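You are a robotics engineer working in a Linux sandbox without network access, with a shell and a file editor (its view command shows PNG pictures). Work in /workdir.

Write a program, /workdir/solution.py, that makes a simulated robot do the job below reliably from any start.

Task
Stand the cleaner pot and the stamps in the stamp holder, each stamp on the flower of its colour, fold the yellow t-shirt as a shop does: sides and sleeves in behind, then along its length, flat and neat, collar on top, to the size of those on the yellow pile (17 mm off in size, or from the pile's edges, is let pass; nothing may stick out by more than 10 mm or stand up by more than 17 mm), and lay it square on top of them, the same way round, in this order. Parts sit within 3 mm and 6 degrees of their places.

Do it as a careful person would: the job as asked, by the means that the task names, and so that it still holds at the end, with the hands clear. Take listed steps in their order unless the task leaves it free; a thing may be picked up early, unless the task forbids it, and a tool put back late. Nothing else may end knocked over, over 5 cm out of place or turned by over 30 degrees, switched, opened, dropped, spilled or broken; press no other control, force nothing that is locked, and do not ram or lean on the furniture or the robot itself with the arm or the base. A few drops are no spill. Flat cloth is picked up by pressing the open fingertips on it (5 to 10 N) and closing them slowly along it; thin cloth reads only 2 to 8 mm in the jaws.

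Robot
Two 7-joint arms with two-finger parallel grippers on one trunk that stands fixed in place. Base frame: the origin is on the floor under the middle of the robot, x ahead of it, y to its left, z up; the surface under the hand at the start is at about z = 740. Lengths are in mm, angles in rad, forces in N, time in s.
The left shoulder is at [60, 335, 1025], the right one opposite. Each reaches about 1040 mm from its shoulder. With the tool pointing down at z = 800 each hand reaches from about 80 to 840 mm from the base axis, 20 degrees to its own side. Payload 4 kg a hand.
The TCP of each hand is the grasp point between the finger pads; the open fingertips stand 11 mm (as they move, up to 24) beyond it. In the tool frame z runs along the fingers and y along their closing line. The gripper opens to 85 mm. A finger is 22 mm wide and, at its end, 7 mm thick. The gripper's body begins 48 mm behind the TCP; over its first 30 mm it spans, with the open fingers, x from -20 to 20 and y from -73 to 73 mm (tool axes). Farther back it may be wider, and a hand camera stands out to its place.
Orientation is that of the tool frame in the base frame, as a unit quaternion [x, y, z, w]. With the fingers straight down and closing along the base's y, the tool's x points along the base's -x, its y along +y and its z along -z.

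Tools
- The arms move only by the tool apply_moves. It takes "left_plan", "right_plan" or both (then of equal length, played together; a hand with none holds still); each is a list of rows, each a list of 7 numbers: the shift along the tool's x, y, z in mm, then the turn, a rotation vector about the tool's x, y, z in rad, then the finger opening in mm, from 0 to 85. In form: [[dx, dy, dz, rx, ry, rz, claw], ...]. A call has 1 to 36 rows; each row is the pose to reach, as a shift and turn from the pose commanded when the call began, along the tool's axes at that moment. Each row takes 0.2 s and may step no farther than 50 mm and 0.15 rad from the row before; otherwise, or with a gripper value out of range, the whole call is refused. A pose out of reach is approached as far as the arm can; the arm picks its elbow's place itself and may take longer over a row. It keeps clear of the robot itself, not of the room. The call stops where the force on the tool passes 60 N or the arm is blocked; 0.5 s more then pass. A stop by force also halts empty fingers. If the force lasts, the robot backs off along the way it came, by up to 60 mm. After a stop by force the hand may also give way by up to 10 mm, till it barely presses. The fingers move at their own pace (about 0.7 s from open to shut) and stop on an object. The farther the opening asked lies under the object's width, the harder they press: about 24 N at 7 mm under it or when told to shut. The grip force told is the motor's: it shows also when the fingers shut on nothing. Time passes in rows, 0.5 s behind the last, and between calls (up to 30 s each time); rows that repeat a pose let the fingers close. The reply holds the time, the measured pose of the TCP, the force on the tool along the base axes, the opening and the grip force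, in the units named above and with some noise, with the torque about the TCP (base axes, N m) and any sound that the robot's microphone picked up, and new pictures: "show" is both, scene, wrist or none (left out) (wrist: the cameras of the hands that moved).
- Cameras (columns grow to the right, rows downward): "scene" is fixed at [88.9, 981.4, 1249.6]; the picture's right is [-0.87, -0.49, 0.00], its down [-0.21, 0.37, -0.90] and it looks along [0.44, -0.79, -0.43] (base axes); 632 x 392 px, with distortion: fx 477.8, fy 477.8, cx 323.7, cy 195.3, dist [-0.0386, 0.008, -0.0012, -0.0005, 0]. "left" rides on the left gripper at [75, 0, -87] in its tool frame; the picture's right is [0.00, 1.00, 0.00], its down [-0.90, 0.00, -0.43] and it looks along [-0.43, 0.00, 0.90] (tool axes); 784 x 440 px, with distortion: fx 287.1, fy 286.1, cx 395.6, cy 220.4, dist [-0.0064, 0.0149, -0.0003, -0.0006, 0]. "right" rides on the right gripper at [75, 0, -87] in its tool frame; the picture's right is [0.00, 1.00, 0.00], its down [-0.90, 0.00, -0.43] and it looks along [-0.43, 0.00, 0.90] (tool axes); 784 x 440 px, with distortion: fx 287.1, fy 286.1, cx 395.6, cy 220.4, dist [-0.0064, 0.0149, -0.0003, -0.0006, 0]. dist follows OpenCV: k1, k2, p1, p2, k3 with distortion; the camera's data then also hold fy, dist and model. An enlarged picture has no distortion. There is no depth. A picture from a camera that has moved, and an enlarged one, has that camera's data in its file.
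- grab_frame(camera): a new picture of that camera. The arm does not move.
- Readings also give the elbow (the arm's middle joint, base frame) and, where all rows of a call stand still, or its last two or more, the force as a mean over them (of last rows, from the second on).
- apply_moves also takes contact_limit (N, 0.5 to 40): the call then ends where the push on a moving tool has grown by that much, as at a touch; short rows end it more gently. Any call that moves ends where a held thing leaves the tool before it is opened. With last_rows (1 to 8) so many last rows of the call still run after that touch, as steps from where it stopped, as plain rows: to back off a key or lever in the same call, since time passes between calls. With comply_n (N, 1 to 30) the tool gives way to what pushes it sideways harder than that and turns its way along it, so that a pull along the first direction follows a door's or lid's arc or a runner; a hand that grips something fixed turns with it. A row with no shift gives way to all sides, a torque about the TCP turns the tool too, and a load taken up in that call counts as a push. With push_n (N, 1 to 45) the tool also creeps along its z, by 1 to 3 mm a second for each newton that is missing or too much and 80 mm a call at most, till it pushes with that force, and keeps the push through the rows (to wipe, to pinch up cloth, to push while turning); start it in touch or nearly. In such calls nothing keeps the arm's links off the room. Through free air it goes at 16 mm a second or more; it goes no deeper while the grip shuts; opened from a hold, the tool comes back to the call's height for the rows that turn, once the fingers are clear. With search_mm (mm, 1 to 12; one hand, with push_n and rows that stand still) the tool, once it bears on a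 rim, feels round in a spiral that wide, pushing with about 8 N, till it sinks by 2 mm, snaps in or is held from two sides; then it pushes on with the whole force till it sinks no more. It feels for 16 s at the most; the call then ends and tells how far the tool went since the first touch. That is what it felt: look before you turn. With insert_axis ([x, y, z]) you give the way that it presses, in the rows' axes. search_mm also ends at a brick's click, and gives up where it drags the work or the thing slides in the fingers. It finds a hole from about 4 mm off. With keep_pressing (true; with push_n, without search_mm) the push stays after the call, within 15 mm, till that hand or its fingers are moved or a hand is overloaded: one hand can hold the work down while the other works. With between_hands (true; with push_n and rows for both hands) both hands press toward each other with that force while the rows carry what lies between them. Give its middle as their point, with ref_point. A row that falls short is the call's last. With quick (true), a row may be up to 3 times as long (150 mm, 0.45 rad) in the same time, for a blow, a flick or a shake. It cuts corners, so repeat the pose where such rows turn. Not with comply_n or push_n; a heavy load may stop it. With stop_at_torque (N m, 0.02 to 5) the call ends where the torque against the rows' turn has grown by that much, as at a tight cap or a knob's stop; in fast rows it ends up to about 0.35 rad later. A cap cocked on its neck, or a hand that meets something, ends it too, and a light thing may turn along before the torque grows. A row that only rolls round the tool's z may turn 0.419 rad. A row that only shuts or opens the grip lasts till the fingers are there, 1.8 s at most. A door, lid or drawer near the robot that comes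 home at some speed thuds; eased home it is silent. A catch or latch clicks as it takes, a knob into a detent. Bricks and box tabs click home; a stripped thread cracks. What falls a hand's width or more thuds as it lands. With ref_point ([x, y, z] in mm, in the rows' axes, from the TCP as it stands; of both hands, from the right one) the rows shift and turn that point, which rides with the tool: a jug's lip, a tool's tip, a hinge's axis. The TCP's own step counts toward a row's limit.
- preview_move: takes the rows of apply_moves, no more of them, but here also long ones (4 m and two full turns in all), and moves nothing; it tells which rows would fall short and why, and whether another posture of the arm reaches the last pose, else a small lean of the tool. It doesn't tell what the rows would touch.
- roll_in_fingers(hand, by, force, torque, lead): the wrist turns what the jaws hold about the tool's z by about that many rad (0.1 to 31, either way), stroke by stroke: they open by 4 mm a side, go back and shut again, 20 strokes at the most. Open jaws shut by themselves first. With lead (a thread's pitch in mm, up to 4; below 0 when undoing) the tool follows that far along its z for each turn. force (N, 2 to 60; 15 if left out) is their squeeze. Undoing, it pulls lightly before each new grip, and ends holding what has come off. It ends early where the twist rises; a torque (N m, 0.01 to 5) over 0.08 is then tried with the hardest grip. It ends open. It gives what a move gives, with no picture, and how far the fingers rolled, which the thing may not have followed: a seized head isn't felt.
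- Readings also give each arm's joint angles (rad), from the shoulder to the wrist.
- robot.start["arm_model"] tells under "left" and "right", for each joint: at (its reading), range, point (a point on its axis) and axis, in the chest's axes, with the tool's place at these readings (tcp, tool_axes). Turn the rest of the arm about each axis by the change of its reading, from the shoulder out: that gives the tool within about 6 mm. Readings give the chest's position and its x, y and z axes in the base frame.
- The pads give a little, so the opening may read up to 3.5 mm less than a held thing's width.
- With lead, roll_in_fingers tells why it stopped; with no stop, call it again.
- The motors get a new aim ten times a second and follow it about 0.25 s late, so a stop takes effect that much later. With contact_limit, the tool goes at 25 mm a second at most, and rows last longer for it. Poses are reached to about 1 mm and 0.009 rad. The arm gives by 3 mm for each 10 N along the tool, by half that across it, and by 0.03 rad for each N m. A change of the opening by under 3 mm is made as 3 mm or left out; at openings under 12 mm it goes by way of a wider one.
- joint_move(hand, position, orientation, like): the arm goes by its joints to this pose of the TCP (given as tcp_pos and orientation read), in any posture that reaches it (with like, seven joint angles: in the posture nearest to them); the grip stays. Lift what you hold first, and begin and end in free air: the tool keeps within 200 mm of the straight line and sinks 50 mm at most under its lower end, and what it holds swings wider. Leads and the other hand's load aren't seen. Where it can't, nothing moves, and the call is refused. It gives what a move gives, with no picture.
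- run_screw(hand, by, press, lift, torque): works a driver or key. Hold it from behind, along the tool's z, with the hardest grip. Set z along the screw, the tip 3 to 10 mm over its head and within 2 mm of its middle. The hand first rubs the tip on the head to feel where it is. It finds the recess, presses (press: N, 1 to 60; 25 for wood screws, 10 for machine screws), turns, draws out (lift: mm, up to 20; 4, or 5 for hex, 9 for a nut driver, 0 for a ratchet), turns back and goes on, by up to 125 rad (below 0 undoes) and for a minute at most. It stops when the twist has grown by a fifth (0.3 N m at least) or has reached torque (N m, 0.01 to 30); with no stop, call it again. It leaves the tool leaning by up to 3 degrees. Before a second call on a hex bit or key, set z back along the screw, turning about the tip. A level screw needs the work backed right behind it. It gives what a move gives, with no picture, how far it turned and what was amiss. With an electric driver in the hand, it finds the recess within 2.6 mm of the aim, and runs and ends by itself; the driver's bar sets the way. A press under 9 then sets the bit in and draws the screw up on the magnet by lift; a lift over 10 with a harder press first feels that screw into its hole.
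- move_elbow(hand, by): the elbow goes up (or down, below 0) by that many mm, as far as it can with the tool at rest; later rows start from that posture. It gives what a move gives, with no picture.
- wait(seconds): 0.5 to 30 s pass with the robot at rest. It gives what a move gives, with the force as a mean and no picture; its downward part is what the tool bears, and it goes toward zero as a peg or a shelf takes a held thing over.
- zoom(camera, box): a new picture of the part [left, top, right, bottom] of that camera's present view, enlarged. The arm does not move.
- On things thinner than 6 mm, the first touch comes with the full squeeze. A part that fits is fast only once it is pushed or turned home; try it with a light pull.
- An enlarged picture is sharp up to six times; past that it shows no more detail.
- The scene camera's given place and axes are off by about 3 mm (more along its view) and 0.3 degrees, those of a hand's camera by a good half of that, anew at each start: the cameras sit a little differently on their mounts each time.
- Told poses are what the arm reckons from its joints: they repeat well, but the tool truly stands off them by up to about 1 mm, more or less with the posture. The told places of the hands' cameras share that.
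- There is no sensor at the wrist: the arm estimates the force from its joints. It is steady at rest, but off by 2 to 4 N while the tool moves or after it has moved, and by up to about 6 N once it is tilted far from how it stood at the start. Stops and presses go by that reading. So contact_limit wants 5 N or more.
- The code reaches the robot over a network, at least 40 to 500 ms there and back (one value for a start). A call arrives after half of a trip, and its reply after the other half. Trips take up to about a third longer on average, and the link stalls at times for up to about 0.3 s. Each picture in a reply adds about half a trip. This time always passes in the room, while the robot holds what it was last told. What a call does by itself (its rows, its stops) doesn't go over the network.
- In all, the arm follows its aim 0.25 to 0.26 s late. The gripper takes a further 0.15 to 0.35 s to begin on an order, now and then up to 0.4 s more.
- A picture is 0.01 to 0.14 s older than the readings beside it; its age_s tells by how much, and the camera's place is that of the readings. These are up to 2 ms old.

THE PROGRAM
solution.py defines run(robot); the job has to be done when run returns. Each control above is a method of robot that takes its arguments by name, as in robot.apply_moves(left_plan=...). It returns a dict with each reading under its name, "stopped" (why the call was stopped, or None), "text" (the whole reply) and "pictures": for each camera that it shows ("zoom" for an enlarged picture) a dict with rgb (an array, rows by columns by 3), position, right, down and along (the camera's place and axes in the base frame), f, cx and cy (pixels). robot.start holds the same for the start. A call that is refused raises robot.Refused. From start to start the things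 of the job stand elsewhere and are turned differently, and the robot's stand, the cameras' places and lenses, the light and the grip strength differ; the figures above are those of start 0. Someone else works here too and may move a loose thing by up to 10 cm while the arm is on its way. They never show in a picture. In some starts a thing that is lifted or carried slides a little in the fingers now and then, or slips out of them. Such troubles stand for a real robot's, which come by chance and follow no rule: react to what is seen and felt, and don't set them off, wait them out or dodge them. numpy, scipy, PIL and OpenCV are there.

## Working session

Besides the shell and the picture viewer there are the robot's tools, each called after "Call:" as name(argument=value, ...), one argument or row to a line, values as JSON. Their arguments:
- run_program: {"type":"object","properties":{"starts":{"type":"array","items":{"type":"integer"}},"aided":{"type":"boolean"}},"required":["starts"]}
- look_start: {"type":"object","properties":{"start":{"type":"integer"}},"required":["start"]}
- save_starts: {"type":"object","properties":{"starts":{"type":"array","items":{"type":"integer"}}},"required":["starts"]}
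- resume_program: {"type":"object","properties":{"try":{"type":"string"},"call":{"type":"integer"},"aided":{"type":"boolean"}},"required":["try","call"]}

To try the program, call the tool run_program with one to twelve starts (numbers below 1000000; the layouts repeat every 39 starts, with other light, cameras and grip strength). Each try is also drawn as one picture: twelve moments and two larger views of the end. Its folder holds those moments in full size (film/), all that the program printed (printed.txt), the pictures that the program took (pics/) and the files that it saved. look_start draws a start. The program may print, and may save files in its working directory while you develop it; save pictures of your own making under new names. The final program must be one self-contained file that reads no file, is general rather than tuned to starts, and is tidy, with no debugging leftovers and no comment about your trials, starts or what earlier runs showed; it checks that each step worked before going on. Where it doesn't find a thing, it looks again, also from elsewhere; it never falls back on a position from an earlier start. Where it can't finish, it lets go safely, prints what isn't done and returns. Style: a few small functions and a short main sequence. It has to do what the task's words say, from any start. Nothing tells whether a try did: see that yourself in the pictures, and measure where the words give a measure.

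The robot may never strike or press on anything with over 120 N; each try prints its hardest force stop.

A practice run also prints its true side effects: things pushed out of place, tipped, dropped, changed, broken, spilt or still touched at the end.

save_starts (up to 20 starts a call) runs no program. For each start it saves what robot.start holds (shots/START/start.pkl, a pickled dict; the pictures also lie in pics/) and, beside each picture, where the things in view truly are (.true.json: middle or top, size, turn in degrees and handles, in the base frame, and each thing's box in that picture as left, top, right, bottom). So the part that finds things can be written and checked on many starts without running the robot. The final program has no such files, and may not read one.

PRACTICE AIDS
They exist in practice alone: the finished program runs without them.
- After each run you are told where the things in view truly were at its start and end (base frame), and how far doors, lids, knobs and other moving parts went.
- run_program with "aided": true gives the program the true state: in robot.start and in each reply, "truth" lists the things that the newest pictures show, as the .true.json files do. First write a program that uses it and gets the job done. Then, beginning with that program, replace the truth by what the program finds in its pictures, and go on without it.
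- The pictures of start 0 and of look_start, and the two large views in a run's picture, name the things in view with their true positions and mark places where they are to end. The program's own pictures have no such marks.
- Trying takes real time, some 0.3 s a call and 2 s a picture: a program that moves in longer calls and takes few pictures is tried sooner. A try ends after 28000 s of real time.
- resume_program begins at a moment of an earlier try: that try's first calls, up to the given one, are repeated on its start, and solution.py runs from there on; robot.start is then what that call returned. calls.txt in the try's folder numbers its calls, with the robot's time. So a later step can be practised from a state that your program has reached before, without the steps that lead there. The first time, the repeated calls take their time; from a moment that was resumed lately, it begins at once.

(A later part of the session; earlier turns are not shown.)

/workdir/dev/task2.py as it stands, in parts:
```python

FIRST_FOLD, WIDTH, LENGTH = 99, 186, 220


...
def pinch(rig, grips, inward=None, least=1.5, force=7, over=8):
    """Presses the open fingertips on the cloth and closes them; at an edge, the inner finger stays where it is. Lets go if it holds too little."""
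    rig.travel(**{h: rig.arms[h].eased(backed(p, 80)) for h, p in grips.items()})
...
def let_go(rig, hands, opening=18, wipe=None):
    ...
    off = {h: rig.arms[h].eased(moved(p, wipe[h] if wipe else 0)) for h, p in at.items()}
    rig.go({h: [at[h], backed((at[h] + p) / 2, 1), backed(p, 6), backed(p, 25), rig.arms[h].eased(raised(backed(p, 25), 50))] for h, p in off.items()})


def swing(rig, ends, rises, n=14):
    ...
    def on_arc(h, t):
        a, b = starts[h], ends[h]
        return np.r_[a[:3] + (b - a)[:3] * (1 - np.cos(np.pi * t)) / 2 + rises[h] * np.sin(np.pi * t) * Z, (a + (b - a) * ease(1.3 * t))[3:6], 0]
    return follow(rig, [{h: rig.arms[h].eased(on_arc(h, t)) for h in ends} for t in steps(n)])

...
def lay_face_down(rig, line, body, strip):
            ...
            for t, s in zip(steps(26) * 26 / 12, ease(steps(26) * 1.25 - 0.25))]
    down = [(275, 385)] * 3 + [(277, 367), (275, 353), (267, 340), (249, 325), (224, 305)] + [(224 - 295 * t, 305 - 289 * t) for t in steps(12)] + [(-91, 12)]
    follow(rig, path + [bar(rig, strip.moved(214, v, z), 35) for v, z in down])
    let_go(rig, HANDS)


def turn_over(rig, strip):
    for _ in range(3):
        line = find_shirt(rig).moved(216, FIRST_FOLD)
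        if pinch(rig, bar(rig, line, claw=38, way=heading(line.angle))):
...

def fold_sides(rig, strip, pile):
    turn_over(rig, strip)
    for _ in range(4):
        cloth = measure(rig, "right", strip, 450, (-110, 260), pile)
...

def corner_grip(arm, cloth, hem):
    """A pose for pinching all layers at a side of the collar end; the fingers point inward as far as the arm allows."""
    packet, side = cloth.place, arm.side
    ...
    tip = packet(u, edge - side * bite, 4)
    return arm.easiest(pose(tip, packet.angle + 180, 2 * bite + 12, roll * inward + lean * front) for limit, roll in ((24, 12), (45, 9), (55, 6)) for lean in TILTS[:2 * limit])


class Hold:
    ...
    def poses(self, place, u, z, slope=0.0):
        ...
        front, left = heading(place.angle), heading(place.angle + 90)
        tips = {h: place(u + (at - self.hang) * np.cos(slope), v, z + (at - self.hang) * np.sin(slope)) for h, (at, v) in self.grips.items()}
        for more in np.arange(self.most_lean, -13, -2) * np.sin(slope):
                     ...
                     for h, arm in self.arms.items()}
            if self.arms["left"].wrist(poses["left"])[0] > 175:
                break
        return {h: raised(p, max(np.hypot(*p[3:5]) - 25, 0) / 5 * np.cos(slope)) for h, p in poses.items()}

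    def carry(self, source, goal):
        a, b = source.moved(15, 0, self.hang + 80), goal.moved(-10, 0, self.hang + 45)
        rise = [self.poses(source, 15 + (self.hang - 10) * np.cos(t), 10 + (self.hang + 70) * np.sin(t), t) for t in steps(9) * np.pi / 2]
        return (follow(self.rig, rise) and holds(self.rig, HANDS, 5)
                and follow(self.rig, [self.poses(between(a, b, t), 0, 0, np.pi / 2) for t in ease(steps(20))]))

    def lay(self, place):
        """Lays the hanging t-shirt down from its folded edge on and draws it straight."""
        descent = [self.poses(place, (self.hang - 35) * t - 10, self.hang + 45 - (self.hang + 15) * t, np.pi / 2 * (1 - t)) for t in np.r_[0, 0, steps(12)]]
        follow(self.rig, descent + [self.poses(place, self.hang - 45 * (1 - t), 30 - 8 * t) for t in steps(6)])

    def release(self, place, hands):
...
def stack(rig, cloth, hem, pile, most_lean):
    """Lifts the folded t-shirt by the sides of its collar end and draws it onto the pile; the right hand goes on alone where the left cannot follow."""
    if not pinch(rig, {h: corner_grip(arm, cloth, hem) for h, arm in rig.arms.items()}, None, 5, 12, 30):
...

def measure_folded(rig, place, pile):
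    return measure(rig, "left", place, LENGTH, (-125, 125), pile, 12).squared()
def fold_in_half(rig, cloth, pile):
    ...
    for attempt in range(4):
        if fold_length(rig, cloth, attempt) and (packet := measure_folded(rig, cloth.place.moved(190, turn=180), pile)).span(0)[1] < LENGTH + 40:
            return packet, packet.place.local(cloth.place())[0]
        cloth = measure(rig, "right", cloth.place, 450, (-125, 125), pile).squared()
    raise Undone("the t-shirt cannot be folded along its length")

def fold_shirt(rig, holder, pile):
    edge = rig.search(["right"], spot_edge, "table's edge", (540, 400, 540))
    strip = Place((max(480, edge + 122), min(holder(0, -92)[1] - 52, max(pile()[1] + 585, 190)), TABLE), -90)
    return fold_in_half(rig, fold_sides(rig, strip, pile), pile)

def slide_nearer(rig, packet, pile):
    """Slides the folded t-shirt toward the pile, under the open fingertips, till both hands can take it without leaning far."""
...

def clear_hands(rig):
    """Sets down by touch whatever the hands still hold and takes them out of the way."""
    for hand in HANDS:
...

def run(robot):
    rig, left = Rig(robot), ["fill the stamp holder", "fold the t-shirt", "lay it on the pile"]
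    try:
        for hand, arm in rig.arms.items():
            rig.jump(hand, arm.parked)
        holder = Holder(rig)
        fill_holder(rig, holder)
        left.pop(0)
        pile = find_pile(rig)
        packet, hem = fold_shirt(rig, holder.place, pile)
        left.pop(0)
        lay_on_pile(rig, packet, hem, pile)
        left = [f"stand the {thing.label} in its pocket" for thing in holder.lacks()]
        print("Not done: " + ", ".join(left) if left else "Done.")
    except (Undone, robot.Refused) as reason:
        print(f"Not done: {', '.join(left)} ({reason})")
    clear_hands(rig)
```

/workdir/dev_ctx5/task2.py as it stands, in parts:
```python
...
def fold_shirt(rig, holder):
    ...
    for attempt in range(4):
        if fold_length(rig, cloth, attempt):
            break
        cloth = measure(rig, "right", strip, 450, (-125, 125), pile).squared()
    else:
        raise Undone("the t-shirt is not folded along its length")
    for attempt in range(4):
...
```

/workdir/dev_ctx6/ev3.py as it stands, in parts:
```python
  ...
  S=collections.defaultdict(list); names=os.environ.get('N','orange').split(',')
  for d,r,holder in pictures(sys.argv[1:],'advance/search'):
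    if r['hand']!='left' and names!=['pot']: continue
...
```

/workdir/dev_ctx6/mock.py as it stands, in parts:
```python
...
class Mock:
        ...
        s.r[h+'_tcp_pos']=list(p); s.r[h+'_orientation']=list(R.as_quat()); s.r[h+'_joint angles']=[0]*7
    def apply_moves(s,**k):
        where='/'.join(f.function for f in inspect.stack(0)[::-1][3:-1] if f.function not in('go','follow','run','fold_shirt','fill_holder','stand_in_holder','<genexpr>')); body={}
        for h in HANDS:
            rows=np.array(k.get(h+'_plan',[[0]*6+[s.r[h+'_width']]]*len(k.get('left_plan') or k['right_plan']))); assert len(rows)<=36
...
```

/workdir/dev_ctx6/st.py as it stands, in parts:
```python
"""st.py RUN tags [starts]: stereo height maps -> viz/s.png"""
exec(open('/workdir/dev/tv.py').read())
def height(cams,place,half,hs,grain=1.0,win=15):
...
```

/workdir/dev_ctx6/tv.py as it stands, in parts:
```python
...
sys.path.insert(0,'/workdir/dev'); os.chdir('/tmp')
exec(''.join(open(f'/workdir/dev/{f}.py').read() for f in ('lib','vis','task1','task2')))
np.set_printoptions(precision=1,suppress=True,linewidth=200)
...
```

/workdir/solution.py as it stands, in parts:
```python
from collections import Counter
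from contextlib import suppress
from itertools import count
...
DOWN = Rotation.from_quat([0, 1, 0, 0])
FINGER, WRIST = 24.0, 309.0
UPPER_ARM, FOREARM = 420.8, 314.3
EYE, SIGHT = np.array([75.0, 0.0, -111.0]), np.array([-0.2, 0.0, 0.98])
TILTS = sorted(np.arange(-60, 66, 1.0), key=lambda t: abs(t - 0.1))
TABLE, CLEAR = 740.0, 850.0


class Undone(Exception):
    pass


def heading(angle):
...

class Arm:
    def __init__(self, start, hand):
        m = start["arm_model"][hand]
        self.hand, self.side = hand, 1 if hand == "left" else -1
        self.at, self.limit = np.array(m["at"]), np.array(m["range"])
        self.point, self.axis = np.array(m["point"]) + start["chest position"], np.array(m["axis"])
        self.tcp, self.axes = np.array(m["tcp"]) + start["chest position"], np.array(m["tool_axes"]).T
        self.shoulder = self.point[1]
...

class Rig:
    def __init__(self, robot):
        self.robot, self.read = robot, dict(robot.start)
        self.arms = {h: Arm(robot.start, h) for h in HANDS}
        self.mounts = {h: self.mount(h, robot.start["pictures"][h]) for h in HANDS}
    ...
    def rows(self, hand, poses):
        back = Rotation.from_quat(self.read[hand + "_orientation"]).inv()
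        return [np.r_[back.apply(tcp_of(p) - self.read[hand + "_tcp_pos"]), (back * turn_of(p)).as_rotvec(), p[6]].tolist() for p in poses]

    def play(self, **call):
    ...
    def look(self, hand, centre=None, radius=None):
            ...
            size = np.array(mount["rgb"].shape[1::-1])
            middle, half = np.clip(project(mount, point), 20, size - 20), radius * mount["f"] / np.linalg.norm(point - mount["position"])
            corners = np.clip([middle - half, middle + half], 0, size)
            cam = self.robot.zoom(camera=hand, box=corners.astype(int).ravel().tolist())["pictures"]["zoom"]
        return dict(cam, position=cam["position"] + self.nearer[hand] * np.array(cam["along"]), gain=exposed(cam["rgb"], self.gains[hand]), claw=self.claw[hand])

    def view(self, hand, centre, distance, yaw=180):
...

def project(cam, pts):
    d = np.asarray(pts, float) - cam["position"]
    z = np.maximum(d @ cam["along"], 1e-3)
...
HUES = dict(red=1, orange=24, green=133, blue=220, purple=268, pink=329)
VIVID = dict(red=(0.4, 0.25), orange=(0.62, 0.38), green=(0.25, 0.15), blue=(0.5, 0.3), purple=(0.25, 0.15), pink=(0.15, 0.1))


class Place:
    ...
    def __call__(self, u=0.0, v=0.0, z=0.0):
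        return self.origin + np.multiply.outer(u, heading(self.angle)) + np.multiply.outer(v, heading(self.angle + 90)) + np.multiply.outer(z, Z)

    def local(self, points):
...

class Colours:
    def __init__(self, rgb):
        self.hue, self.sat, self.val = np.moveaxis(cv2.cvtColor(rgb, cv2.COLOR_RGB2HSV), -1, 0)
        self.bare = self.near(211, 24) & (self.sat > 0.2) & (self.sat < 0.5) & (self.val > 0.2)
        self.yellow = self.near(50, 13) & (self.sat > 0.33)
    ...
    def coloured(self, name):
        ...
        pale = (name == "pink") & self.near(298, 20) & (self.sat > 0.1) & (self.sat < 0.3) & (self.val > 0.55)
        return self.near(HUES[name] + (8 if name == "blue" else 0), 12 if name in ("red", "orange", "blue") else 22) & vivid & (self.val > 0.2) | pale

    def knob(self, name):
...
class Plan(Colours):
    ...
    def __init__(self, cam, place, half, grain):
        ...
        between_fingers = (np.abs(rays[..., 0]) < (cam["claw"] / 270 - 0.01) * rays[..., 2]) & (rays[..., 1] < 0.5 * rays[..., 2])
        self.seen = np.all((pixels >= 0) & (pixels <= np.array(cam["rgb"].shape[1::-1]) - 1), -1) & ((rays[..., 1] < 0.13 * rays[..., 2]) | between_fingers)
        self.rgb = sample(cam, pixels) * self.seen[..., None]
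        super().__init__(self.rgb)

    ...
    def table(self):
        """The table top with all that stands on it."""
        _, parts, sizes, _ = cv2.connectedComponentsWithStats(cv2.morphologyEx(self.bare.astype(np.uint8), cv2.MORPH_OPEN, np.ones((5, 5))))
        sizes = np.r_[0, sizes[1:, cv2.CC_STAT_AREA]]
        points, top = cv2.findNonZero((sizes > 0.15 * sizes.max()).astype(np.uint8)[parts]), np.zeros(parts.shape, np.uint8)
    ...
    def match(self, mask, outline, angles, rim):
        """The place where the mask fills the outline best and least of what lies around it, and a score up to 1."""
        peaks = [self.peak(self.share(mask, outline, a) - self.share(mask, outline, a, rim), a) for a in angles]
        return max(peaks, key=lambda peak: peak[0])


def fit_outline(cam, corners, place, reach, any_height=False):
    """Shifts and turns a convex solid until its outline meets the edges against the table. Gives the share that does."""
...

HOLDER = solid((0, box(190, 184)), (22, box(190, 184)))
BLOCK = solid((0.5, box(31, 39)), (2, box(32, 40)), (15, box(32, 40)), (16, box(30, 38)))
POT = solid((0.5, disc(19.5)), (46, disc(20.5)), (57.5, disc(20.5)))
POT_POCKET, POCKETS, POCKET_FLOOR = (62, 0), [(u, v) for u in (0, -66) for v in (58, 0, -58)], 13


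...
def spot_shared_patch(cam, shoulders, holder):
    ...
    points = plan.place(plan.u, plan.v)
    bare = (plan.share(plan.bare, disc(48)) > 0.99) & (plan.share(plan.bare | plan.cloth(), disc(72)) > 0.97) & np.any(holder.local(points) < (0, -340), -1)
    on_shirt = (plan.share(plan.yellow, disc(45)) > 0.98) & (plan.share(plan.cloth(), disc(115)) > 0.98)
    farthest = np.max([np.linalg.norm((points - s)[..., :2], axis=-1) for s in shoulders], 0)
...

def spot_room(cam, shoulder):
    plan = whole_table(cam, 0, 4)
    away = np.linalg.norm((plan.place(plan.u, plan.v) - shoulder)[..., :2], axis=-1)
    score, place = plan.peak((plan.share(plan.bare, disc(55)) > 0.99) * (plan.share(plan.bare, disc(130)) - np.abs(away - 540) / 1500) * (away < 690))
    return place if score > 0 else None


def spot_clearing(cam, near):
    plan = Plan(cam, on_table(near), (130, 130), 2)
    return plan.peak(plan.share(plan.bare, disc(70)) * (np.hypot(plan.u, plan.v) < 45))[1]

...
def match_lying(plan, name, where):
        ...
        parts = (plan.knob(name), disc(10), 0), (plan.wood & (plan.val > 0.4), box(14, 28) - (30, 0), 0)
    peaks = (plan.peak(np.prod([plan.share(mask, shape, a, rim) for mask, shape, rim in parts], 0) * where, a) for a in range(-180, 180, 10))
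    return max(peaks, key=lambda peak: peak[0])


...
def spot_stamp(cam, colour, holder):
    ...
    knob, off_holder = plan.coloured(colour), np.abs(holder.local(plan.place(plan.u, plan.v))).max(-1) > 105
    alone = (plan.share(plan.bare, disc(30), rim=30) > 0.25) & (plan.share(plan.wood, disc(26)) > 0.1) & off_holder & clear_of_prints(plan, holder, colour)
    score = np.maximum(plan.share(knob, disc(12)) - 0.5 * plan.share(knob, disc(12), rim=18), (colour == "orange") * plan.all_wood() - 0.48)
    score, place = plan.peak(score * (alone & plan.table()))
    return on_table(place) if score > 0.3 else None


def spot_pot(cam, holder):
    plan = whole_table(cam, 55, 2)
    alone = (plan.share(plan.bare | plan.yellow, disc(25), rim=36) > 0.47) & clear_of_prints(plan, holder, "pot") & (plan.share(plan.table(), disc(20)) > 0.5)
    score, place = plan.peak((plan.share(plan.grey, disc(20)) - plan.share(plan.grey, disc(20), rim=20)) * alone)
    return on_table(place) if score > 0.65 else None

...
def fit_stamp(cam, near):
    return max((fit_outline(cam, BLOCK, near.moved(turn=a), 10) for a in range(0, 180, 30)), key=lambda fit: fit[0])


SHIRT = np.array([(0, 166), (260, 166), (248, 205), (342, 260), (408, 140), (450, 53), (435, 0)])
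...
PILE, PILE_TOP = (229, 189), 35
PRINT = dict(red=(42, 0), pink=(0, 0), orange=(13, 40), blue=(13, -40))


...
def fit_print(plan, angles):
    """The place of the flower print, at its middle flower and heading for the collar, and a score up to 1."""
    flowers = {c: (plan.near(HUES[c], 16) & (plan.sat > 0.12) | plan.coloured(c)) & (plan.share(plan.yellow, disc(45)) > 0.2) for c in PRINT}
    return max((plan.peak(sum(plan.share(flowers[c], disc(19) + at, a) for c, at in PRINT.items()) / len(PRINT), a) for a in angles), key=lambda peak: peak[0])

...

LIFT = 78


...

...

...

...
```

```bash
cd /workdir; rm -rf dev_ctx6; cp -r dev dev_ctx7; python3 - <<'E'
exec(open('dev/sub.py').read())
sub('lib',
'from collections import Counter\n','''"""Stands the cleaner pot and the stamps in their holder, folds the yellow t-shirt and lays it on the yellow pile.

Everything is found with the hand cameras, and each step is checked by sight or touch before the next one.
Lengths are in mm and angles in degrees, in the base frame.
"""
from collections import Counter
''',
'''FINGER, WRIST = 24.0, 309.0
UPPER_ARM, FOREARM = 420.8, 314.3
EYE, SIGHT = np.array([75.0, 0.0, -111.0]), np.array([-0.2, 0.0, 0.98])
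''','''FINGER, WRIST = 24.0, 309.0  # from the TCP to the shut fingertips and to the wrist joint
UPPER_ARM, FOREARM = 420.8, 314.3
EYE, SIGHT = np.array([75.0, 0.0, -111.0]), np.array([-0.2, 0.0, 0.98])  # from the fingertips, in tool axes
''',
'''TABLE, CLEAR = 740.0, 850.0


class Undone(Exception):
    pass

''','''TABLE, CLEAR = 740.0, 850.0  # heights of the table and of free air above what stands on it


class Undone(Exception):
    """A step cannot be finished."""


# ---------------------------------------------------------------- poses and arms
''',
'''class Arm:
    def __init__(self, start, hand):
        m = start["arm_model"][hand]
        self.hand, self.side = hand, 1 if hand == "left" else -1
''','''class Arm:
    """What an arm can reach, and how."""

    def __init__(self, start, hand):
        m = start["arm_model"][hand]
        self.side = 1 if hand == "left" else -1
''',
'''class Rig:
''','''class Rig:
    """The robot with its latest readings, moved by poses."""

''',
'''        return [np.r_[back.apply(tcp_of(p) - self.read[hand + "_tcp_pos"]), (back * turn_of(p)).as_rotvec(), p[6]].tolist() for p in poses]
''','''        start = self.read[hand + "_tcp_pos"]
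        return [np.r_[back.apply(tcp_of(p) - start), (back * turn_of(p)).as_rotvec(), p[6]].tolist() for p in poses]
''',
'''            middle, half = np.clip(project(mount, point), 20, size - 20), radius * mount["f"] / np.linalg.norm(point - mount["position"])
''','''            middle = np.clip(project(mount, point), 20, size - 20)
            half = radius * mount["f"] / np.linalg.norm(point - mount["position"])
''',
'''        return dict(cam, position=cam["position"] + self.nearer[hand] * np.array(cam["along"]), gain=exposed(cam["rgb"], self.gains[hand]), claw=self.claw[hand])
''','''        position = cam["position"] + self.nearer[hand] * np.array(cam["along"])
        return dict(cam, position=position, gain=exposed(cam["rgb"], self.gains[hand]), claw=self.claw[hand])
''',
'''def project(cam, pts):
''','''# ---------------------------------------------------------------- seeing

def project(cam, pts):
''')
sub('vis',
'''VIVID = dict(red=(0.4, 0.25), orange=(0.62, 0.38), green=(0.25, 0.15), blue=(0.5, 0.3), purple=(0.25, 0.15), pink=(0.15, 0.1))
''','''VIVID = dict(red=(0.4, 0.25), orange=(0.62, 0.38), green=(0.25, 0.15),  # least saturation, least chroma
             blue=(0.5, 0.3), purple=(0.25, 0.15), pink=(0.15, 0.1))
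''',
'''        return self.origin + np.multiply.outer(u, heading(self.angle)) + np.multiply.outer(v, heading(self.angle + 90)) + np.multiply.outer(z, Z)
''','''        axes = heading(self.angle), heading(self.angle + 90), Z
        return sum((np.multiply.outer(by, axis) for by, axis in zip((u, v, z), axes)), self.origin)
''',
'''class Colours:
''','''class Colours:
    """Masks of the materials in a colour-balanced picture."""

''',
'''        return self.near(HUES[name] + (8 if name == "blue" else 0), 12 if name in ("red", "orange", "blue") else 22) & vivid & (self.val > 0.2) | pale
''','''        tint = self.near(HUES[name] + (8 if name == "blue" else 0), 12 if name in ("red", "orange", "blue") else 22)
        return tint & vivid & (self.val > 0.2) | pale
''',
'''        self.seen = np.all((pixels >= 0) & (pixels <= np.array(cam["rgb"].shape[1::-1]) - 1), -1) & ((rays[..., 1] < 0.13 * rays[..., 2]) | between_fingers)
        self.rgb = sample(cam, pixels) * self.seen[..., None]
''','''        above_fingers = rays[..., 1] < 0.13 * rays[..., 2]
        in_picture = np.all((pixels >= 0) & (pixels <= np.array(cam["rgb"].shape[1::-1]) - 1), -1)
        self.rgb = sample(cam, pixels) * (in_picture & (above_fingers | between_fingers))[..., None]
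''',
'''        _, parts, sizes, _ = cv2.connectedComponentsWithStats(cv2.morphologyEx(self.bare.astype(np.uint8), cv2.MORPH_OPEN, np.ones((5, 5))))
''','''        _, parts, sizes, _ = cv2.connectedComponentsWithStats(despeckled(self.bare, 5))
''',
'''class Colours:
''','''def despeckled(mask, size):
    return cv2.morphologyEx(mask.astype(np.uint8), cv2.MORPH_OPEN, np.ones((size, size)))


def best(scored):
    return max(scored, key=lambda item: item[0])


class Colours:
''',
'''        peaks = [self.peak(self.share(mask, outline, a) - self.share(mask, outline, a, rim), a) for a in angles]
        return max(peaks, key=lambda peak: peak[0])
''','''        return best(self.peak(self.share(mask, outline, a) - self.share(mask, outline, a, rim), a) for a in angles)
''',
between('vis','def fit_outline(','HOLDER = '),'''def outline_points(cam, corners, place):
    """Points round the outline of a convex solid, in its own axes, with their pixels and outward directions in the picture."""
    ring = corners[cv2.convexHull(project(cam, place(*corners.T)).astype(np.float32), returnPoints=False).ravel()]
    along = np.r_[0, np.cumsum(np.linalg.norm(np.roll(ring, -1, 0) - ring, axis=1))]
    stations = along[-1] * steps(160)
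    points, ahead = (np.stack([np.interp(stations + d, along[:-1], c, period=along[-1]) for c in ring.T]) for d in (0, 0.1))
    pixels = project(cam, place(*points))
    normal = (project(cam, place(*ahead)) - pixels)[:, ::-1] * (1, -1)
    return points, pixels, normal / np.linalg.norm(normal, axis=1, keepdims=True)


def edge_offsets(cam, pixels, normal, reach, wooden):
    """How many pixels outward of each point a thing gives way to the table, and whether such an edge is there at all."""
    offsets = np.arange(-reach - 4, reach + 4, 0.5)
    line = cv2.blur(sample(cam, pixels[:, None] + offsets[:, None] * normal[:, None]), (3, 1))
    colours, warm = Colours(line), np.log((line[..., 0] + 0.03) / (line[..., 2] + 0.03))
    if wooden:
        edge = (warm[:, 2:-8] - warm[:, 8:-2]) * (warm[:, :-10] > 0.15) * np.where(colours.bare, 0.3, 0.15 * (warm < 0))[:, 10:]
    else:
        edge = np.linalg.norm(line[:, 8:-2] - line[:, 2:-8], axis=2) * (colours.bare | colours.yellow)[:, 10:]
    near_peak = np.abs(np.arange(edge.shape[1]) - edge.argmax(1)[:, None]) < 8
    crest = np.maximum(edge - 0.7 * edge.max(1, keepdims=True), 0) * near_peak
    return crest @ offsets[5:-5] / (crest.sum(1) + 1e-9), edge.max(1) > 0.04


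def fit_outline(cam, corners, place, reach, any_height=False):
    """Shifts and turns a convex solid until its outline meets the edges against the table. Gives the share that does."""
    for span in reach * np.array([1, 1, 0.5, 0.5, 0.25, 0.25]):
        points, pixels, normal = outline_points(cam, corners, place)
        scale = cam["f"] / ((place.origin - cam["position"]) @ cam["along"])
        offsets, found = edge_offsets(cam, pixels, normal, span * scale, corners is not POT)
        shifts = [project(cam, place.moved(*step)(*points)) - pixels for step in np.diag([1, 1, any_height, 1])]
        miss, slopes = offsets / scale, np.stack([(shift * normal).sum(1) / scale for shift in shifts], 1)
        fit = least_squares(lambda x: np.r_[(slopes @ x - miss)[found], 0.05 * x], np.zeros(4), loss="cauchy", f_scale=span / 5)
        place = place.moved(*fit.x)
    return float(np.mean(found & (np.abs(slopes @ fit.x - miss) < 0.8))), place


# ---------------------------------------------------------------- finding the holder, the pot and the stamps

''',
'''POT_POCKET, POCKETS, POCKET_FLOOR = (62, 0), [(u, v) for u in (0, -66) for v in (58, 0, -58)], 13
''','''POT_POCKET, POCKETS = (62, 0), [(u, v) for u in (0, -66) for v in (58, 0, -58)]  # from the holder's middle
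POCKET_FLOOR = 13
''',
'''    bare = (plan.share(plan.bare, disc(48)) > 0.99) & (plan.share(plan.bare | plan.cloth(), disc(72)) > 0.97) & np.any(holder.local(points) < (0, -340), -1)
''','''    clear_of_leaflet = np.any(holder.local(points) < (0, -340), -1)
    bare = (plan.share(plan.bare, disc(48)) > 0.99) & (plan.share(plan.bare | plan.cloth(), disc(72)) > 0.97) & clear_of_leaflet
''',
'''def spot_room(cam, shoulder):
''','''def spot_room(cam, shoulder):
    """The roomiest patch of bare table at a handy distance from a shoulder."""
''',
'''    score, place = plan.peak((plan.share(plan.bare, disc(55)) > 0.99) * (plan.share(plan.bare, disc(130)) - np.abs(away - 540) / 1500) * (away < 690))
''','''    free = (plan.share(plan.bare, disc(55)) > 0.99) & (away < 690)
    score, place = plan.peak(free * (plan.share(plan.bare, disc(130)) - np.abs(away - 540) / 1500))
''',
'''def spot_clearing(cam, near):
''','''def spot_clearing(cam, near):
    """The barest spot a short way from a place."""
''',
'''    peaks = (plan.peak(np.prod([plan.share(mask, shape, a, rim) for mask, shape, rim in parts], 0) * where, a) for a in range(-180, 180, 10))
    return max(peaks, key=lambda peak: peak[0])
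''','''    return best(plan.peak(np.prod([plan.share(mask, shape, a, rim) for mask, shape, rim in parts], 0) * where, a)
                for a in range(-180, 180, 10))
''',
between('vis','    alone = (plan.share(plan.bare, disc(30), rim=30)','    return on_table(place) if score > 0.3'),
'''    alone = (plan.share(plan.bare, disc(30), rim=30) > 0.25) & (plan.share(plan.wood, disc(26)) > 0.1)
    score = plan.share(knob, disc(12)) - 0.5 * plan.share(knob, disc(12), rim=18)
    if colour == "orange":
        score = np.maximum(score, plan.all_wood() - 0.48)
    score, place = plan.peak(score * (alone & off_holder & clear_of_prints(plan, holder, colour) & plan.table()))
''',
between('vis','    alone = (plan.share(plan.bare | plan.yellow, disc(25)','    return on_table(place) if score > 0.65'),
'''    alone = (plan.share(plan.bare | plan.yellow, disc(25), rim=36) > 0.47) & (plan.share(plan.table(), disc(20)) > 0.5)
    score = plan.share(plan.grey, disc(20)) - plan.share(plan.grey, disc(20), rim=20)
    score, place = plan.peak(score * (alone & clear_of_prints(plan, holder, "pot")))
''',
'''    return max((fit_outline(cam, BLOCK, near.moved(turn=a), 10) for a in range(0, 180, 30)), key=lambda fit: fit[0])

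''','''    return best(fit_outline(cam, BLOCK, near.moved(turn=a), 10) for a in range(0, 180, 30))


# ---------------------------------------------------------------- finding and measuring the t-shirt and the pile
''',
'''PRINT = dict(red=(42, 0), pink=(0, 0), orange=(13, 40), blue=(13, -40))
''','''PRINT = dict(red=(42, 0), pink=(0, 0), orange=(13, 40), blue=(13, -40))  # the flowers on a t-shirt's chest
''',
between('vis','    flowers = {c:','def spot_pile'),'''    on_cloth = plan.share(plan.yellow, disc(45)) > 0.2
    flowers = {c: (plan.near(HUES[c], 16) & (plan.sat > 0.12) | plan.coloured(c)) & on_cloth for c in PRINT}
    return best(plan.peak(sum(plan.share(flowers[c], disc(19) + at, a) for c, at in PRINT.items()) / len(PRINT), a) for a in angles)


''',
'cv2.morphologyEx(mask.astype(np.uint8), cv2.MORPH_OPEN, np.ones((3, 3))), cv2.RETR','despeckled(mask, 3), cv2.RETR')
sub('task1',
'LIFT = 78\n','''# ---------------------------------------------------------------- filling the holder

LIFT = 78
''',
'''        p = pose(place(z=self.waist if height is None else height), place.angle + 180, self.width + (30 if self.is_pot else 22), lean * heading(place.angle))
        return backed(p, -depth)
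''','''        point, opening = place(z=self.waist if height is None else height), self.width + (30 if self.is_pot else 22)
        return backed(pose(point, place.angle + 180, opening, lean * heading(place.angle)), -depth)
''',
between('task1','        def best(places, lean):','        return min(((max(a[0], b[0])'),'''        def handiest(places, lean):
            strains = [max(0, *(arm.strain(raised(self.grip(p, lean), z)) for z in (0, LIFT))) for p in places]
            return min(strains), places[np.argmin(strains)]
        plans = [(handiest(sources, lean), handiest(targets, lean), lean) for lean in TILTS[:90:3] if lean > -25]
''',
between('task1','            plan = Plan(cam, on_table(near)','        return (place, lying) if score > 0.7'),
'''            plan = Plan(cam, on_table(near).moved(z=height, turn=-near.angle), (110, 110), 1) if near else whole_table(cam, height, 2)
            on_holder = np.abs(holder.local(plan.place(plan.u, plan.v))).max(-1) < 93
            alone = plan.share(plan.bare | plan.yellow if lying else plan.yellow, disc(30), rim=36) > 0.3
            beside = ~on_holder & alone & (plan.share(plan.table(), disc(20)) > 0.3) & clear_of_prints(plan, holder, self.name)
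            score, place = (match_lying if lying else match_standing)(plan, self.name, on_holder if base > 10 else beside)
            found.append((score, place if lying else place.moved(z=self.waist - self.top + 5), lying))
        score, place, lying = best(found)
''',
'''"""Whether its top shows right over the pocket. Glare may hide a knob's colour; for a stamp that was felt to sink in, its block will do."""''',
'''"""Whether its top shows right over the pocket. As glare may hide a knob, the block will do for a stamp felt to sink in."""''',
'''class Holder:
''','''class Holder:
    """The stamp holder and which thing belongs in which of its pockets."""

''',
'''        score, colours, self.place = max((read_labels(cam, self.place.moved(turn=a)) for a in (0, 90, 180, -90)), key=lambda r: r[0])
''','''        score, colours, self.place = best(read_labels(cam, self.place.moved(turn=a)) for a in (0, 90, 180, -90))
''',
'''    rig.travel(**{hand: arm.eased(pose(thing.place(z=thing.top + 55), 180 + thing.turns(arm, thing.place)[0].angle * thing.is_pot, 85))})
''','''    yaw = 180 + (thing.turns(arm, thing.place)[0].angle if thing.is_pot else 0)
    rig.travel(**{hand: arm.eased(pose(thing.place(z=thing.top + 55), yaw, 85))})
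''',
'''    shoulders = [a.shoulder for a in rig.arms.values()]
    patch = rig.search(["right"], lambda cam: spot_shared_patch(cam, shoulders, holder.place), "room for the " + thing.label, (holder.place(-170)[0], 40, 540))
''','''    shoulders, first = [a.shoulder for a in rig.arms.values()], (holder.place(-170)[0], 40, 540)
    patch = rig.search(["right"], lambda cam: spot_shared_patch(cam, shoulders, holder.place), "room for the " + thing.label, first)
''',
'''    thing.sank_in = thing.is_held(rig, "left") and holder.refit(rig.look("left")) and seat(rig, thing, carried(lifted, held, holder.pocket(thing)))
''','''    ready = thing.is_held(rig, "left") and holder.refit(rig.look("left"))
    thing.sank_in = ready and seat(rig, thing, carried(lifted, held, holder.pocket(thing)))
''',
between('task1','def rescue(','def fill_holder'),'''def rescue_moves(arm, thing, waist, lying, room):
    """Pairs of a grip and a set-down: one takes a fallen thing to the room; if it lies, one more turns it upright by 90 degrees."""
    turns, depth, height = np.arange(-180, 181, 20), thing.width / 4, thing.width / 2 if lying else thing.waist
    start = arm.easiest(arm.eased(thing.grip(Place(waist(), wrap(waist.angle, 180) + a), 0, 0, depth)) for a in (0, -180, 180))
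    ways = [(carried(start, waist, room.moved(z=height, turn=waist.angle + a)),
             thing.grip(room.moved(turn=wrap(waist.angle + a)), -30, height, depth)) for a in turns]
    end, again = min(ways, key=lambda way: max(arm.strain(raised(p, LIFT)) for p in way))
    upright = min((thing.grip(room.moved(turn=a), 60, depth=depth) for a in turns), key=lambda p: arm.strain(raised(p, LIFT)))
    return [(start, end), (again, upright)] if lying else [(start, end)]


def rescue(rig, hand, thing, holder):
    """Stands a fallen thing on a roomy patch of table, or first draws it clear if it is hemmed in. Gives its place, or None."""
    arm, waist = rig.arms[hand], thing.place
    for distance in (320, 220):
        cam = rig.view(hand, waist(), distance)
        fallen = thing.spot_fallen(cam, holder, waist)
        if fallen is None:
            return None
        waist, lying = fallen
    room = rig.search([hand], lambda cam: spot_room(cam, arm.shoulder), "room for the " + thing.label, (560, 540, 520))
    for i, (source, target) in enumerate(rescue_moves(arm, thing, waist, lying, room)):
        if not reach_round(rig, hand, source) and lying and i == 0:
            on_top = arm.eased(pose(waist(z=thing.width / 2 + 2), 180, 0))
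            drag(rig, hand, on_top, spot_clearing(cam, waist)() - on_table(waist)(), 9)
            return on_table(waist)
        if lift(rig, hand, thing) is None or not set_down(rig, hand, thing, target):
            return None
    return room


def advance(rig, thing, holder):
    """Takes a thing one step toward its pocket. Gives its new place on the table, if that is known."""
    if thing.place is None:
        hands, first = HANDS[::-1] if thing.is_pot else HANDS, (holder.place(thing.ahead)[0], 335, 540)
        thing.place = on_table(rig.search(hands, lambda cam: thing.spot(cam, holder.place), thing.label, first, next(thing.searches)))
    away = {hand: np.linalg.norm((thing.place.origin - arm.shoulder)[:2]) for hand, arm in rig.arms.items()}
    thing.sank_in = False
    if away["left"] > 870:
        return bring_nearer(rig, thing, holder) or rescue(rig, "right", thing, holder.place)
    return thing.place if insert(rig, thing, holder) else rescue(rig, min(away, key=away.get), thing, holder.place)


''')
sub('task2',
'FIRST_FOLD, WIDTH, LENGTH = 99, 186, 220\n','''# ---------------------------------------------------------------- folding the t-shirt

FIRST_FOLD = 99  # from the t-shirt's middle line
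WIDTH, LENGTH = 186, 220  # of the folded t-shirt
''',
'''"""Presses the open fingertips on the cloth and closes them; at an edge, the inner finger stays where it is. Lets go if it holds too little."""''',
'''"""Presses the open fingertips on the cloth and closes them; with inward, the inner finger stays put. Lets go of a poor hold."""''',
'''    rig.go({h: [at[h], backed((at[h] + p) / 2, 1), backed(p, 6), backed(p, 25), rig.arms[h].eased(raised(backed(p, 25), 50))] for h, p in off.items()})
''','''    rig.go({h: [at[h], backed((at[h] + p) / 2, 1), backed(p, 6), backed(p, 25), rig.arms[h].eased(raised(backed(p, 25), 50))]
            for h, p in off.items()})
''',
'''        return np.r_[a[:3] + (b - a)[:3] * (1 - np.cos(np.pi * t)) / 2 + rises[h] * np.sin(np.pi * t) * Z, (a + (b - a) * ease(1.3 * t))[3:6], 0]
''','''        tip = a[:3] + (b - a)[:3] * (1 - np.cos(np.pi * t)) / 2 + rises[h] * np.sin(np.pi * t) * Z
        return np.r_[tip, (a + (b - a) * ease(1.3 * t))[3:6], 0]
''',
'''    down = [(275, 385)] * 3 + [(277, 367), (275, 353), (267, 340), (249, 325), (224, 305)] + [(224 - 295 * t, 305 - 289 * t) for t in steps(12)] + [(-91, 12)]
    follow(rig, path + [bar(rig, strip.moved(214, v, z), 35) for v, z in down])
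''','''    touch_down = [(275, 385)] * 3 + [(277, 367), (275, 353), (267, 340), (249, 325), (224, 305)]
    lay_out = [(224 - 295 * t, 305 - 289 * t) for t in steps(12)] + [(-91, 12)]
    follow(rig, path + [bar(rig, strip.moved(214, v, z), 35) for v, z in touch_down + lay_out])
''',
'''def turn_over(rig, strip):
''','''def turn_over(rig, strip):
    """Turns the spread t-shirt onto its face, which makes the first side fold."""
''',
'''def fold_sides(rig, strip, pile):
''','''def fold_sides(rig, strip, pile):
    """Folds both sides and sleeves in behind. Gives the measured strip."""
''',
'''def corner_grip(arm, cloth, hem):
''','''@@STACK@@def corner_grip(arm, cloth, hem):
''',
'''    return arm.easiest(pose(tip, packet.angle + 180, 2 * bite + 12, roll * inward + lean * front) for limit, roll in ((24, 12), (45, 9), (55, 6)) for lean in TILTS[:2 * limit])
''','''    return arm.easiest(pose(tip, packet.angle + 180, 2 * bite + 12, roll * inward + lean * front)
                       for limit, roll in ((24, 12), (45, 9), (55, 6)) for lean in TILTS[:2 * limit])
''',
between('task2','        tips = {h: place(u + (at','            if self.arms["left"].wrist'),
'''        cos, sin = np.cos(slope), np.sin(slope)
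        tips = {h: place(u + (at - self.hang) * cos, v, z + (at - self.hang) * sin) for h, (at, v) in self.grips.items()}
        for more in np.arange(self.most_lean, -13, -2) * sin:
            tilts = {h: (max(12, self.leans[h] * cos) + more) * front - 14 * arm.side * left for h, arm in self.arms.items()}
            poses = {h: arm.eased(pose(tips[h], place.angle + 180, 0, tilts[h])) for h, arm in self.arms.items()}
''',' / 5 * np.cos(slope))',' / 5 * cos)',
'''    def carry(self, source, goal):
''','''    def carry(self, source, goal):
        """Lifts the t-shirt till it hangs and, if both pinches hold, takes it over the goal."""
''',
'''        rise = [self.poses(source, 15 + (self.hang - 10) * np.cos(t), 10 + (self.hang + 70) * np.sin(t), t) for t in steps(9) * np.pi / 2]
''','''        rise = [self.poses(source, 15 + (self.hang - 10) * np.cos(t), 10 + (self.hang + 70) * np.sin(t), t)
                for t in steps(9) * np.pi / 2]
''',
'''        descent = [self.poses(place, (self.hang - 35) * t - 10, self.hang + 45 - (self.hang + 15) * t, np.pi / 2 * (1 - t)) for t in np.r_[0, 0, steps(12)]]
''','''        descent = [self.poses(place, (self.hang - 35) * t - 10, self.hang + 45 - (self.hang + 15) * t, np.pi / 2 * (1 - t))
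                   for t in np.r_[0, 0, steps(12)]]
''',
'''"""Lifts the folded t-shirt by the sides of its collar end and draws it onto the pile; the right hand goes on alone where the left cannot follow."""''',
'''"""Draws the folded t-shirt onto the pile by its collar end; the right hand goes on alone where the left cannot follow."""''',
'''        if fold_length(rig, cloth, attempt) and (packet := measure_folded(rig, cloth.place.moved(190, turn=180), pile)).span(0)[1] < LENGTH + 40:
            return packet, packet.place.local(cloth.place())[0]
''','''        if fold_length(rig, cloth, attempt):
            packet = measure_folded(rig, cloth.place.moved(190, turn=180), pile)
            if packet.span(0)[1] < LENGTH + 40:
                return packet, packet.place.local(cloth.place())[0]
''',
'''def fold_shirt(rig, holder, pile):
''','''def fold_shirt(rig, holder, pile):
    """Folds the t-shirt on the free table between the holder and the pile."""
''',
'''def clear_hands(rig):
''','''# ---------------------------------------------------------------- the job

def clear_hands(rig):
''',
between('task2','def run(robot):','    clear_hands(rig)\n'),'''def run(robot):
    rig, to_do = Rig(robot), ["fill the stamp holder", "fold the t-shirt", "lay it on the pile", "check the stamp holder"]
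    try:
        for hand, arm in rig.arms.items():
            rig.jump(hand, arm.parked)
        holder = Holder(rig)
        fill_holder(rig, holder)
        to_do.pop(0)
        pile = find_pile(rig)
        packet, hem = fold_shirt(rig, holder.place, pile)
        to_do.pop(0)
        lay_on_pile(rig, packet, hem, pile)
        to_do.pop(0)
        fill_holder(rig, holder)
        print("Done.")
    except Exception as reason:
        print(f"Not done: {', '.join(to_do)} ({reason})")
''')
s=open('dev/task2.py').read()
i=s.index('def measure_folded('); j=s.index('def slide_nearer('); block=s[i:j]; s=s[:i]+s[j:]
s=s.replace('@@STACK@@',block+'# ---------------------------------------------------------------- laying it on the pile\n\n')
open('dev/task2.py','w').write(s)
E
sh dev/build.sh final; awk 'length>136' solution.py | cut -c1-100; wc -l solution.py; grep -n 'seen' dev/*.py | grep -v '"""' | grep -v nowhere | head; sed -n 30,80p dev/mock.py | cut -c1-220
```

```text
1279 solution.py
dev/ev1.py:3:H={}; k=0; bad=[]; seen={}
dev/ev1.py:10:        if odd: seen[d,name,r['tag'][-6:]]=seen.get((d,name,r['tag'][-6:]),0)+1
dev/ev1.py:11:        if not(odd and seen[d,name,r['tag'][-6:]]<3) and (k%int(sys.argv[2]) or (name!='pot' and hash((k,name))%3)): continue
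dev/lab.py:2:seen=set(); out=[]
dev/lab.py:5:    if r['tag']=='find' and 'dist' not in r['cam'] and d not in seen and 'holder' in r['T']:
dev/lab.py:6:        seen.add(d); t=r['T']['holder']; pl=Place((*t['centre'][:2],740),t['yaw']+90); cam=r['cam']
dev/st.py:9:        c=sum((g[i]*g[j]).sum(2)*(P_[i].seen&P_[j].seen) for i in range(len(g)) for j in range(i))
dev/t5.py:7:        if p.seen.all(): A.append([np.median(p.hue),np.median(p.sat),np.median(p.val),p.bare.mean()])
        rad=np.array([12,25,25,35,42,45,48,60])
        gap=min((np.linalg.norm(a[:,None]-b[None],axis=2)-rad[:,None]-rad[None]).min() for a,b in zip(*body.values()))
        s.worst[where,'','near']=max(s.worst[where,'','near'],25-gap)
        s.r['time']+=.5+.2*len(rows); return dict(s.r)
    def joint_move(s,hand,position,orientation,like): s.set(hand,position,Rotation.from_quat(orientation)); return dict(s.r)
def rect(place,poly):
    U,V=np.meshgrid(np.arange(-20,470.,1.5),np.arange(-130,270.,1.5),indexing='ij')
    m=cv2.fillPoly(np.zeros(U.shape,np.uint8),[((np.array(poly)+(20,130))/1.5)[:,::-1].astype(np.int32)],1)>0
    return Cloth(place(U[m],V[m]),place)
def main(n):
    global spot_edge,spot_holder,fit_outline,read_labels,spot_shared_patch,spot_pile,fit_pile,fit_shirt,measure,lies_square
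    lies_square=lambda *a:True
    M=Mock(n); xs,ys=M.lay[:2]; H=Place((xs+45,ys+400,740)); at={}
    pl=[float(v) for v in os.environ['PILE'].split(',')] if 'PILE' in os.environ else None
    pile=Place((xs+pl[0],ys+pl[1],775),pl[2]) if pl else Place((*PILES.get(n,(xs-80,ys-380))[:2],775),(*PILES.get(n,(0,0)),0)[2])
    Rig.look=lambda *a,**k:dict(along=-Z); spot_holder=lambda c:H; spot_edge=lambda c:xs+45-314; fit_outline=lambda c,s,p,*a,**k:(1,p)
    read_labels=lambda c,p:(1-abs(p.angle),['purple','pink','orange','red','blue','green'],p); spot_shared_patch=lambda *a:Place((xs-190,ys-250,740) if xs<650 else (xs-130,ys+200,740))
    def spot(t,c,h):
        M.w=t.width; k=next((v for k,v in M.T.items() if k.startswith('cleaner' if t.is_pot else t.name)),None) or dict(centre=[xs+200,ys-300] if t.is_pot else [xs-150,ys+400],yaw=-90)
        at[t.name]=Place((*k['centre'][:2],740),k['yaw']+90); return at[t.name]
    done=set(); global insert; i0=insert
    def insert(rig,t,h): r=i0(rig,t,h); done.add(t.name); return r
    Thing.stands_at=lambda t,c,p:t.name in done
    Thing.spot=spot; Thing.fit=lambda t,c,near,rough=False:Place(near.origin,at[t.name].angle) if rough else near
    def pile_(c): M.w=6; return pile
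    spot_pile=pile_; fit_pile=lambda c,r:pile; fit_shirt=lambda c,r=None:Place((xs,ys,740),9)
    def measure(rig,hand,place,length,across,pile,height=6):
        rig.view(hand,place(length/2,np.mean(across),height),1.35*np.ptp(across)+30)
        if length<300: return rect(place,[(0,-92),(0,92),(215,92),(215,70),(224,53),(215,0),(224,-53),(215,-70),(215,-92)])
        if across[1]<200: return rect(place,[(5,-95),(5,88),(425,88),(430,70),(440,50),(430,0),(440,-55),(415,-95)])
        return rect(place,[(5,-100),(4,155),(264,155),(252,194),(346,242),(412,130),(455,45),(440,-8),(455,-60),(425,-92)])
    global pinch
    p0=pinch
    def pinch(rig,g,*a,**k):
        if os.environ.get('V'): print('  ',{h:(p[:6],rig.arms[h].wrist(p)) for h,p in g.items()})
        return p0(rig,g,*a,**k)
    run(M); pinch=p0; insert=i0; print(n,(xs,ys),pile.origin[:2],'t',round(M.r['time']),{'.'.join(k):round(v) for k,v in M.worst.items() if v>0})
for n in map(int,sys.argv[1:]): main(n)
```

```bash
cd /workdir; sed -i 's/P_\[i\].seen&P_\[j\].seen/(P_[i].val>0)\&(P_[j].val>0)/' dev/st.py
cat > dev/regress.py <<'E'
"""regress.py DIR: digests of the kinematic dry run and of the vision on recorded pictures, for comparing two versions"""
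import sys
D=sys.argv[1]; sys.argv=sys.argv[:1]
src=open('/workdir/dev/mock.py').read().replace("/workdir/dev/{f}.py",f"/workdir/{D}/{{f}}.py").replace("    def apply_moves(s,**k):\n","    def apply_moves(s,**k):\n        SUM.append(sum(np.abs(v).sum() for h,v in k.items() if h.endswith('plan')))\n")
for n in (8,23):
    g=dict(SUM=[],print=lambda *a:None); exec(src,g); g['main'](n); print(n,len(g['SUM']),round(sum(g['SUM']),1))
exec(open('/workdir/dev/tv.py').read().replace("/workdir/dev/{f}.py",f"/workdir/{D}/{{f}}.py"))
def dig(x):
    if isinstance(x,Place): return float(x.origin.sum()+x.angle)
    if isinstance(x,(tuple,list)): return sum(map(dig,x))
    return 0 if x is None else len(x) if isinstance(x,str) else float(np.sum(x))
import collections; S=collections.defaultdict(float)
for pat in ('031_start1037',):
  for d,r in recs(pat):
    cam,T,tag=r['cam'],r['T'],r['tag']
    if 'holder' in T: H=Place((*T['holder']['centre'][:2],740),T['holder']['yaw']+90)
    if tag.endswith('advance/search'): S['spot']+=dig([Thing(n).spot(cam,H) for n in ('pot','orange','green')])+dig(spot_room(cam,np.array([60,335,1025.])))+dig(spot_shared_patch(cam,[np.array([60,335,1025.]),np.array([60,-335,1025.])],H))
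    if tag.endswith('pick'):
        for n,t in T.items():
            if n in HUES or n=='cleaner':
                if np.linalg.norm(r['at'][:2]-t['centre'][:2])<30: S['fit']+=dig(Thing('pot' if n=='cleaner' else n).fit(cam,Place((*t['centre'][:2],740),0),True))
    if tag=='lacks' and 'dist' not in cam: S['holder']+=dig(fit_outline(cam,HOLDER,H,6))+dig(read_labels(cam,H))
    if tag.endswith('find_shirt/search'): S['shirt']+=dig(fit_shirt(cam))
    if tag.endswith('find_pile/search'): p=spot_pile(cam); S['pile']+=dig(p)
    if tag=='find_pile': S['pile']+=dig(fit_pile(cam,p))
    if tag.endswith('measure'): S['cloth']+=dig(cloth_points(Plan(cam,Place((580,-50,746)),(200,250),1)))
print({k:round(v,2) for k,v in S.items()})
E
(python3 dev/regress.py dev_ctx7 > /tmp/o1 2>&1 &  python3 dev/regress.py dev > /tmp/o2 2>&1; wait); sleep 3; tail -5 /tmp/o1 /tmp/o2
```

```text
tail: option used in invalid context -- 5
```

```bash
cat /tmp/o1 | cut -c1-200; cat /tmp/o2 | cut -c1-200; cd /workdir; grep -n -i -E 'truth|start [0-9]|trial|run [0-9]|open\(|pickle' solution.py | head
```

```text
8 185 410420.6
23 181 425709.6
{'holder': 49730.79, 'spot': 66615.84, 'fit': 30349.21, 'pile': 1752.73, 'shirt': 1331.5, 'cloth': 284580891.0}
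8 185 410420.6
23 181 425709.6
{'holder': 49730.79, 'spot': 66615.84, 'fit': 30349.21, 'pile': 1752.73, 'shirt': 1331.5, 'cloth': 284580891.0}
```

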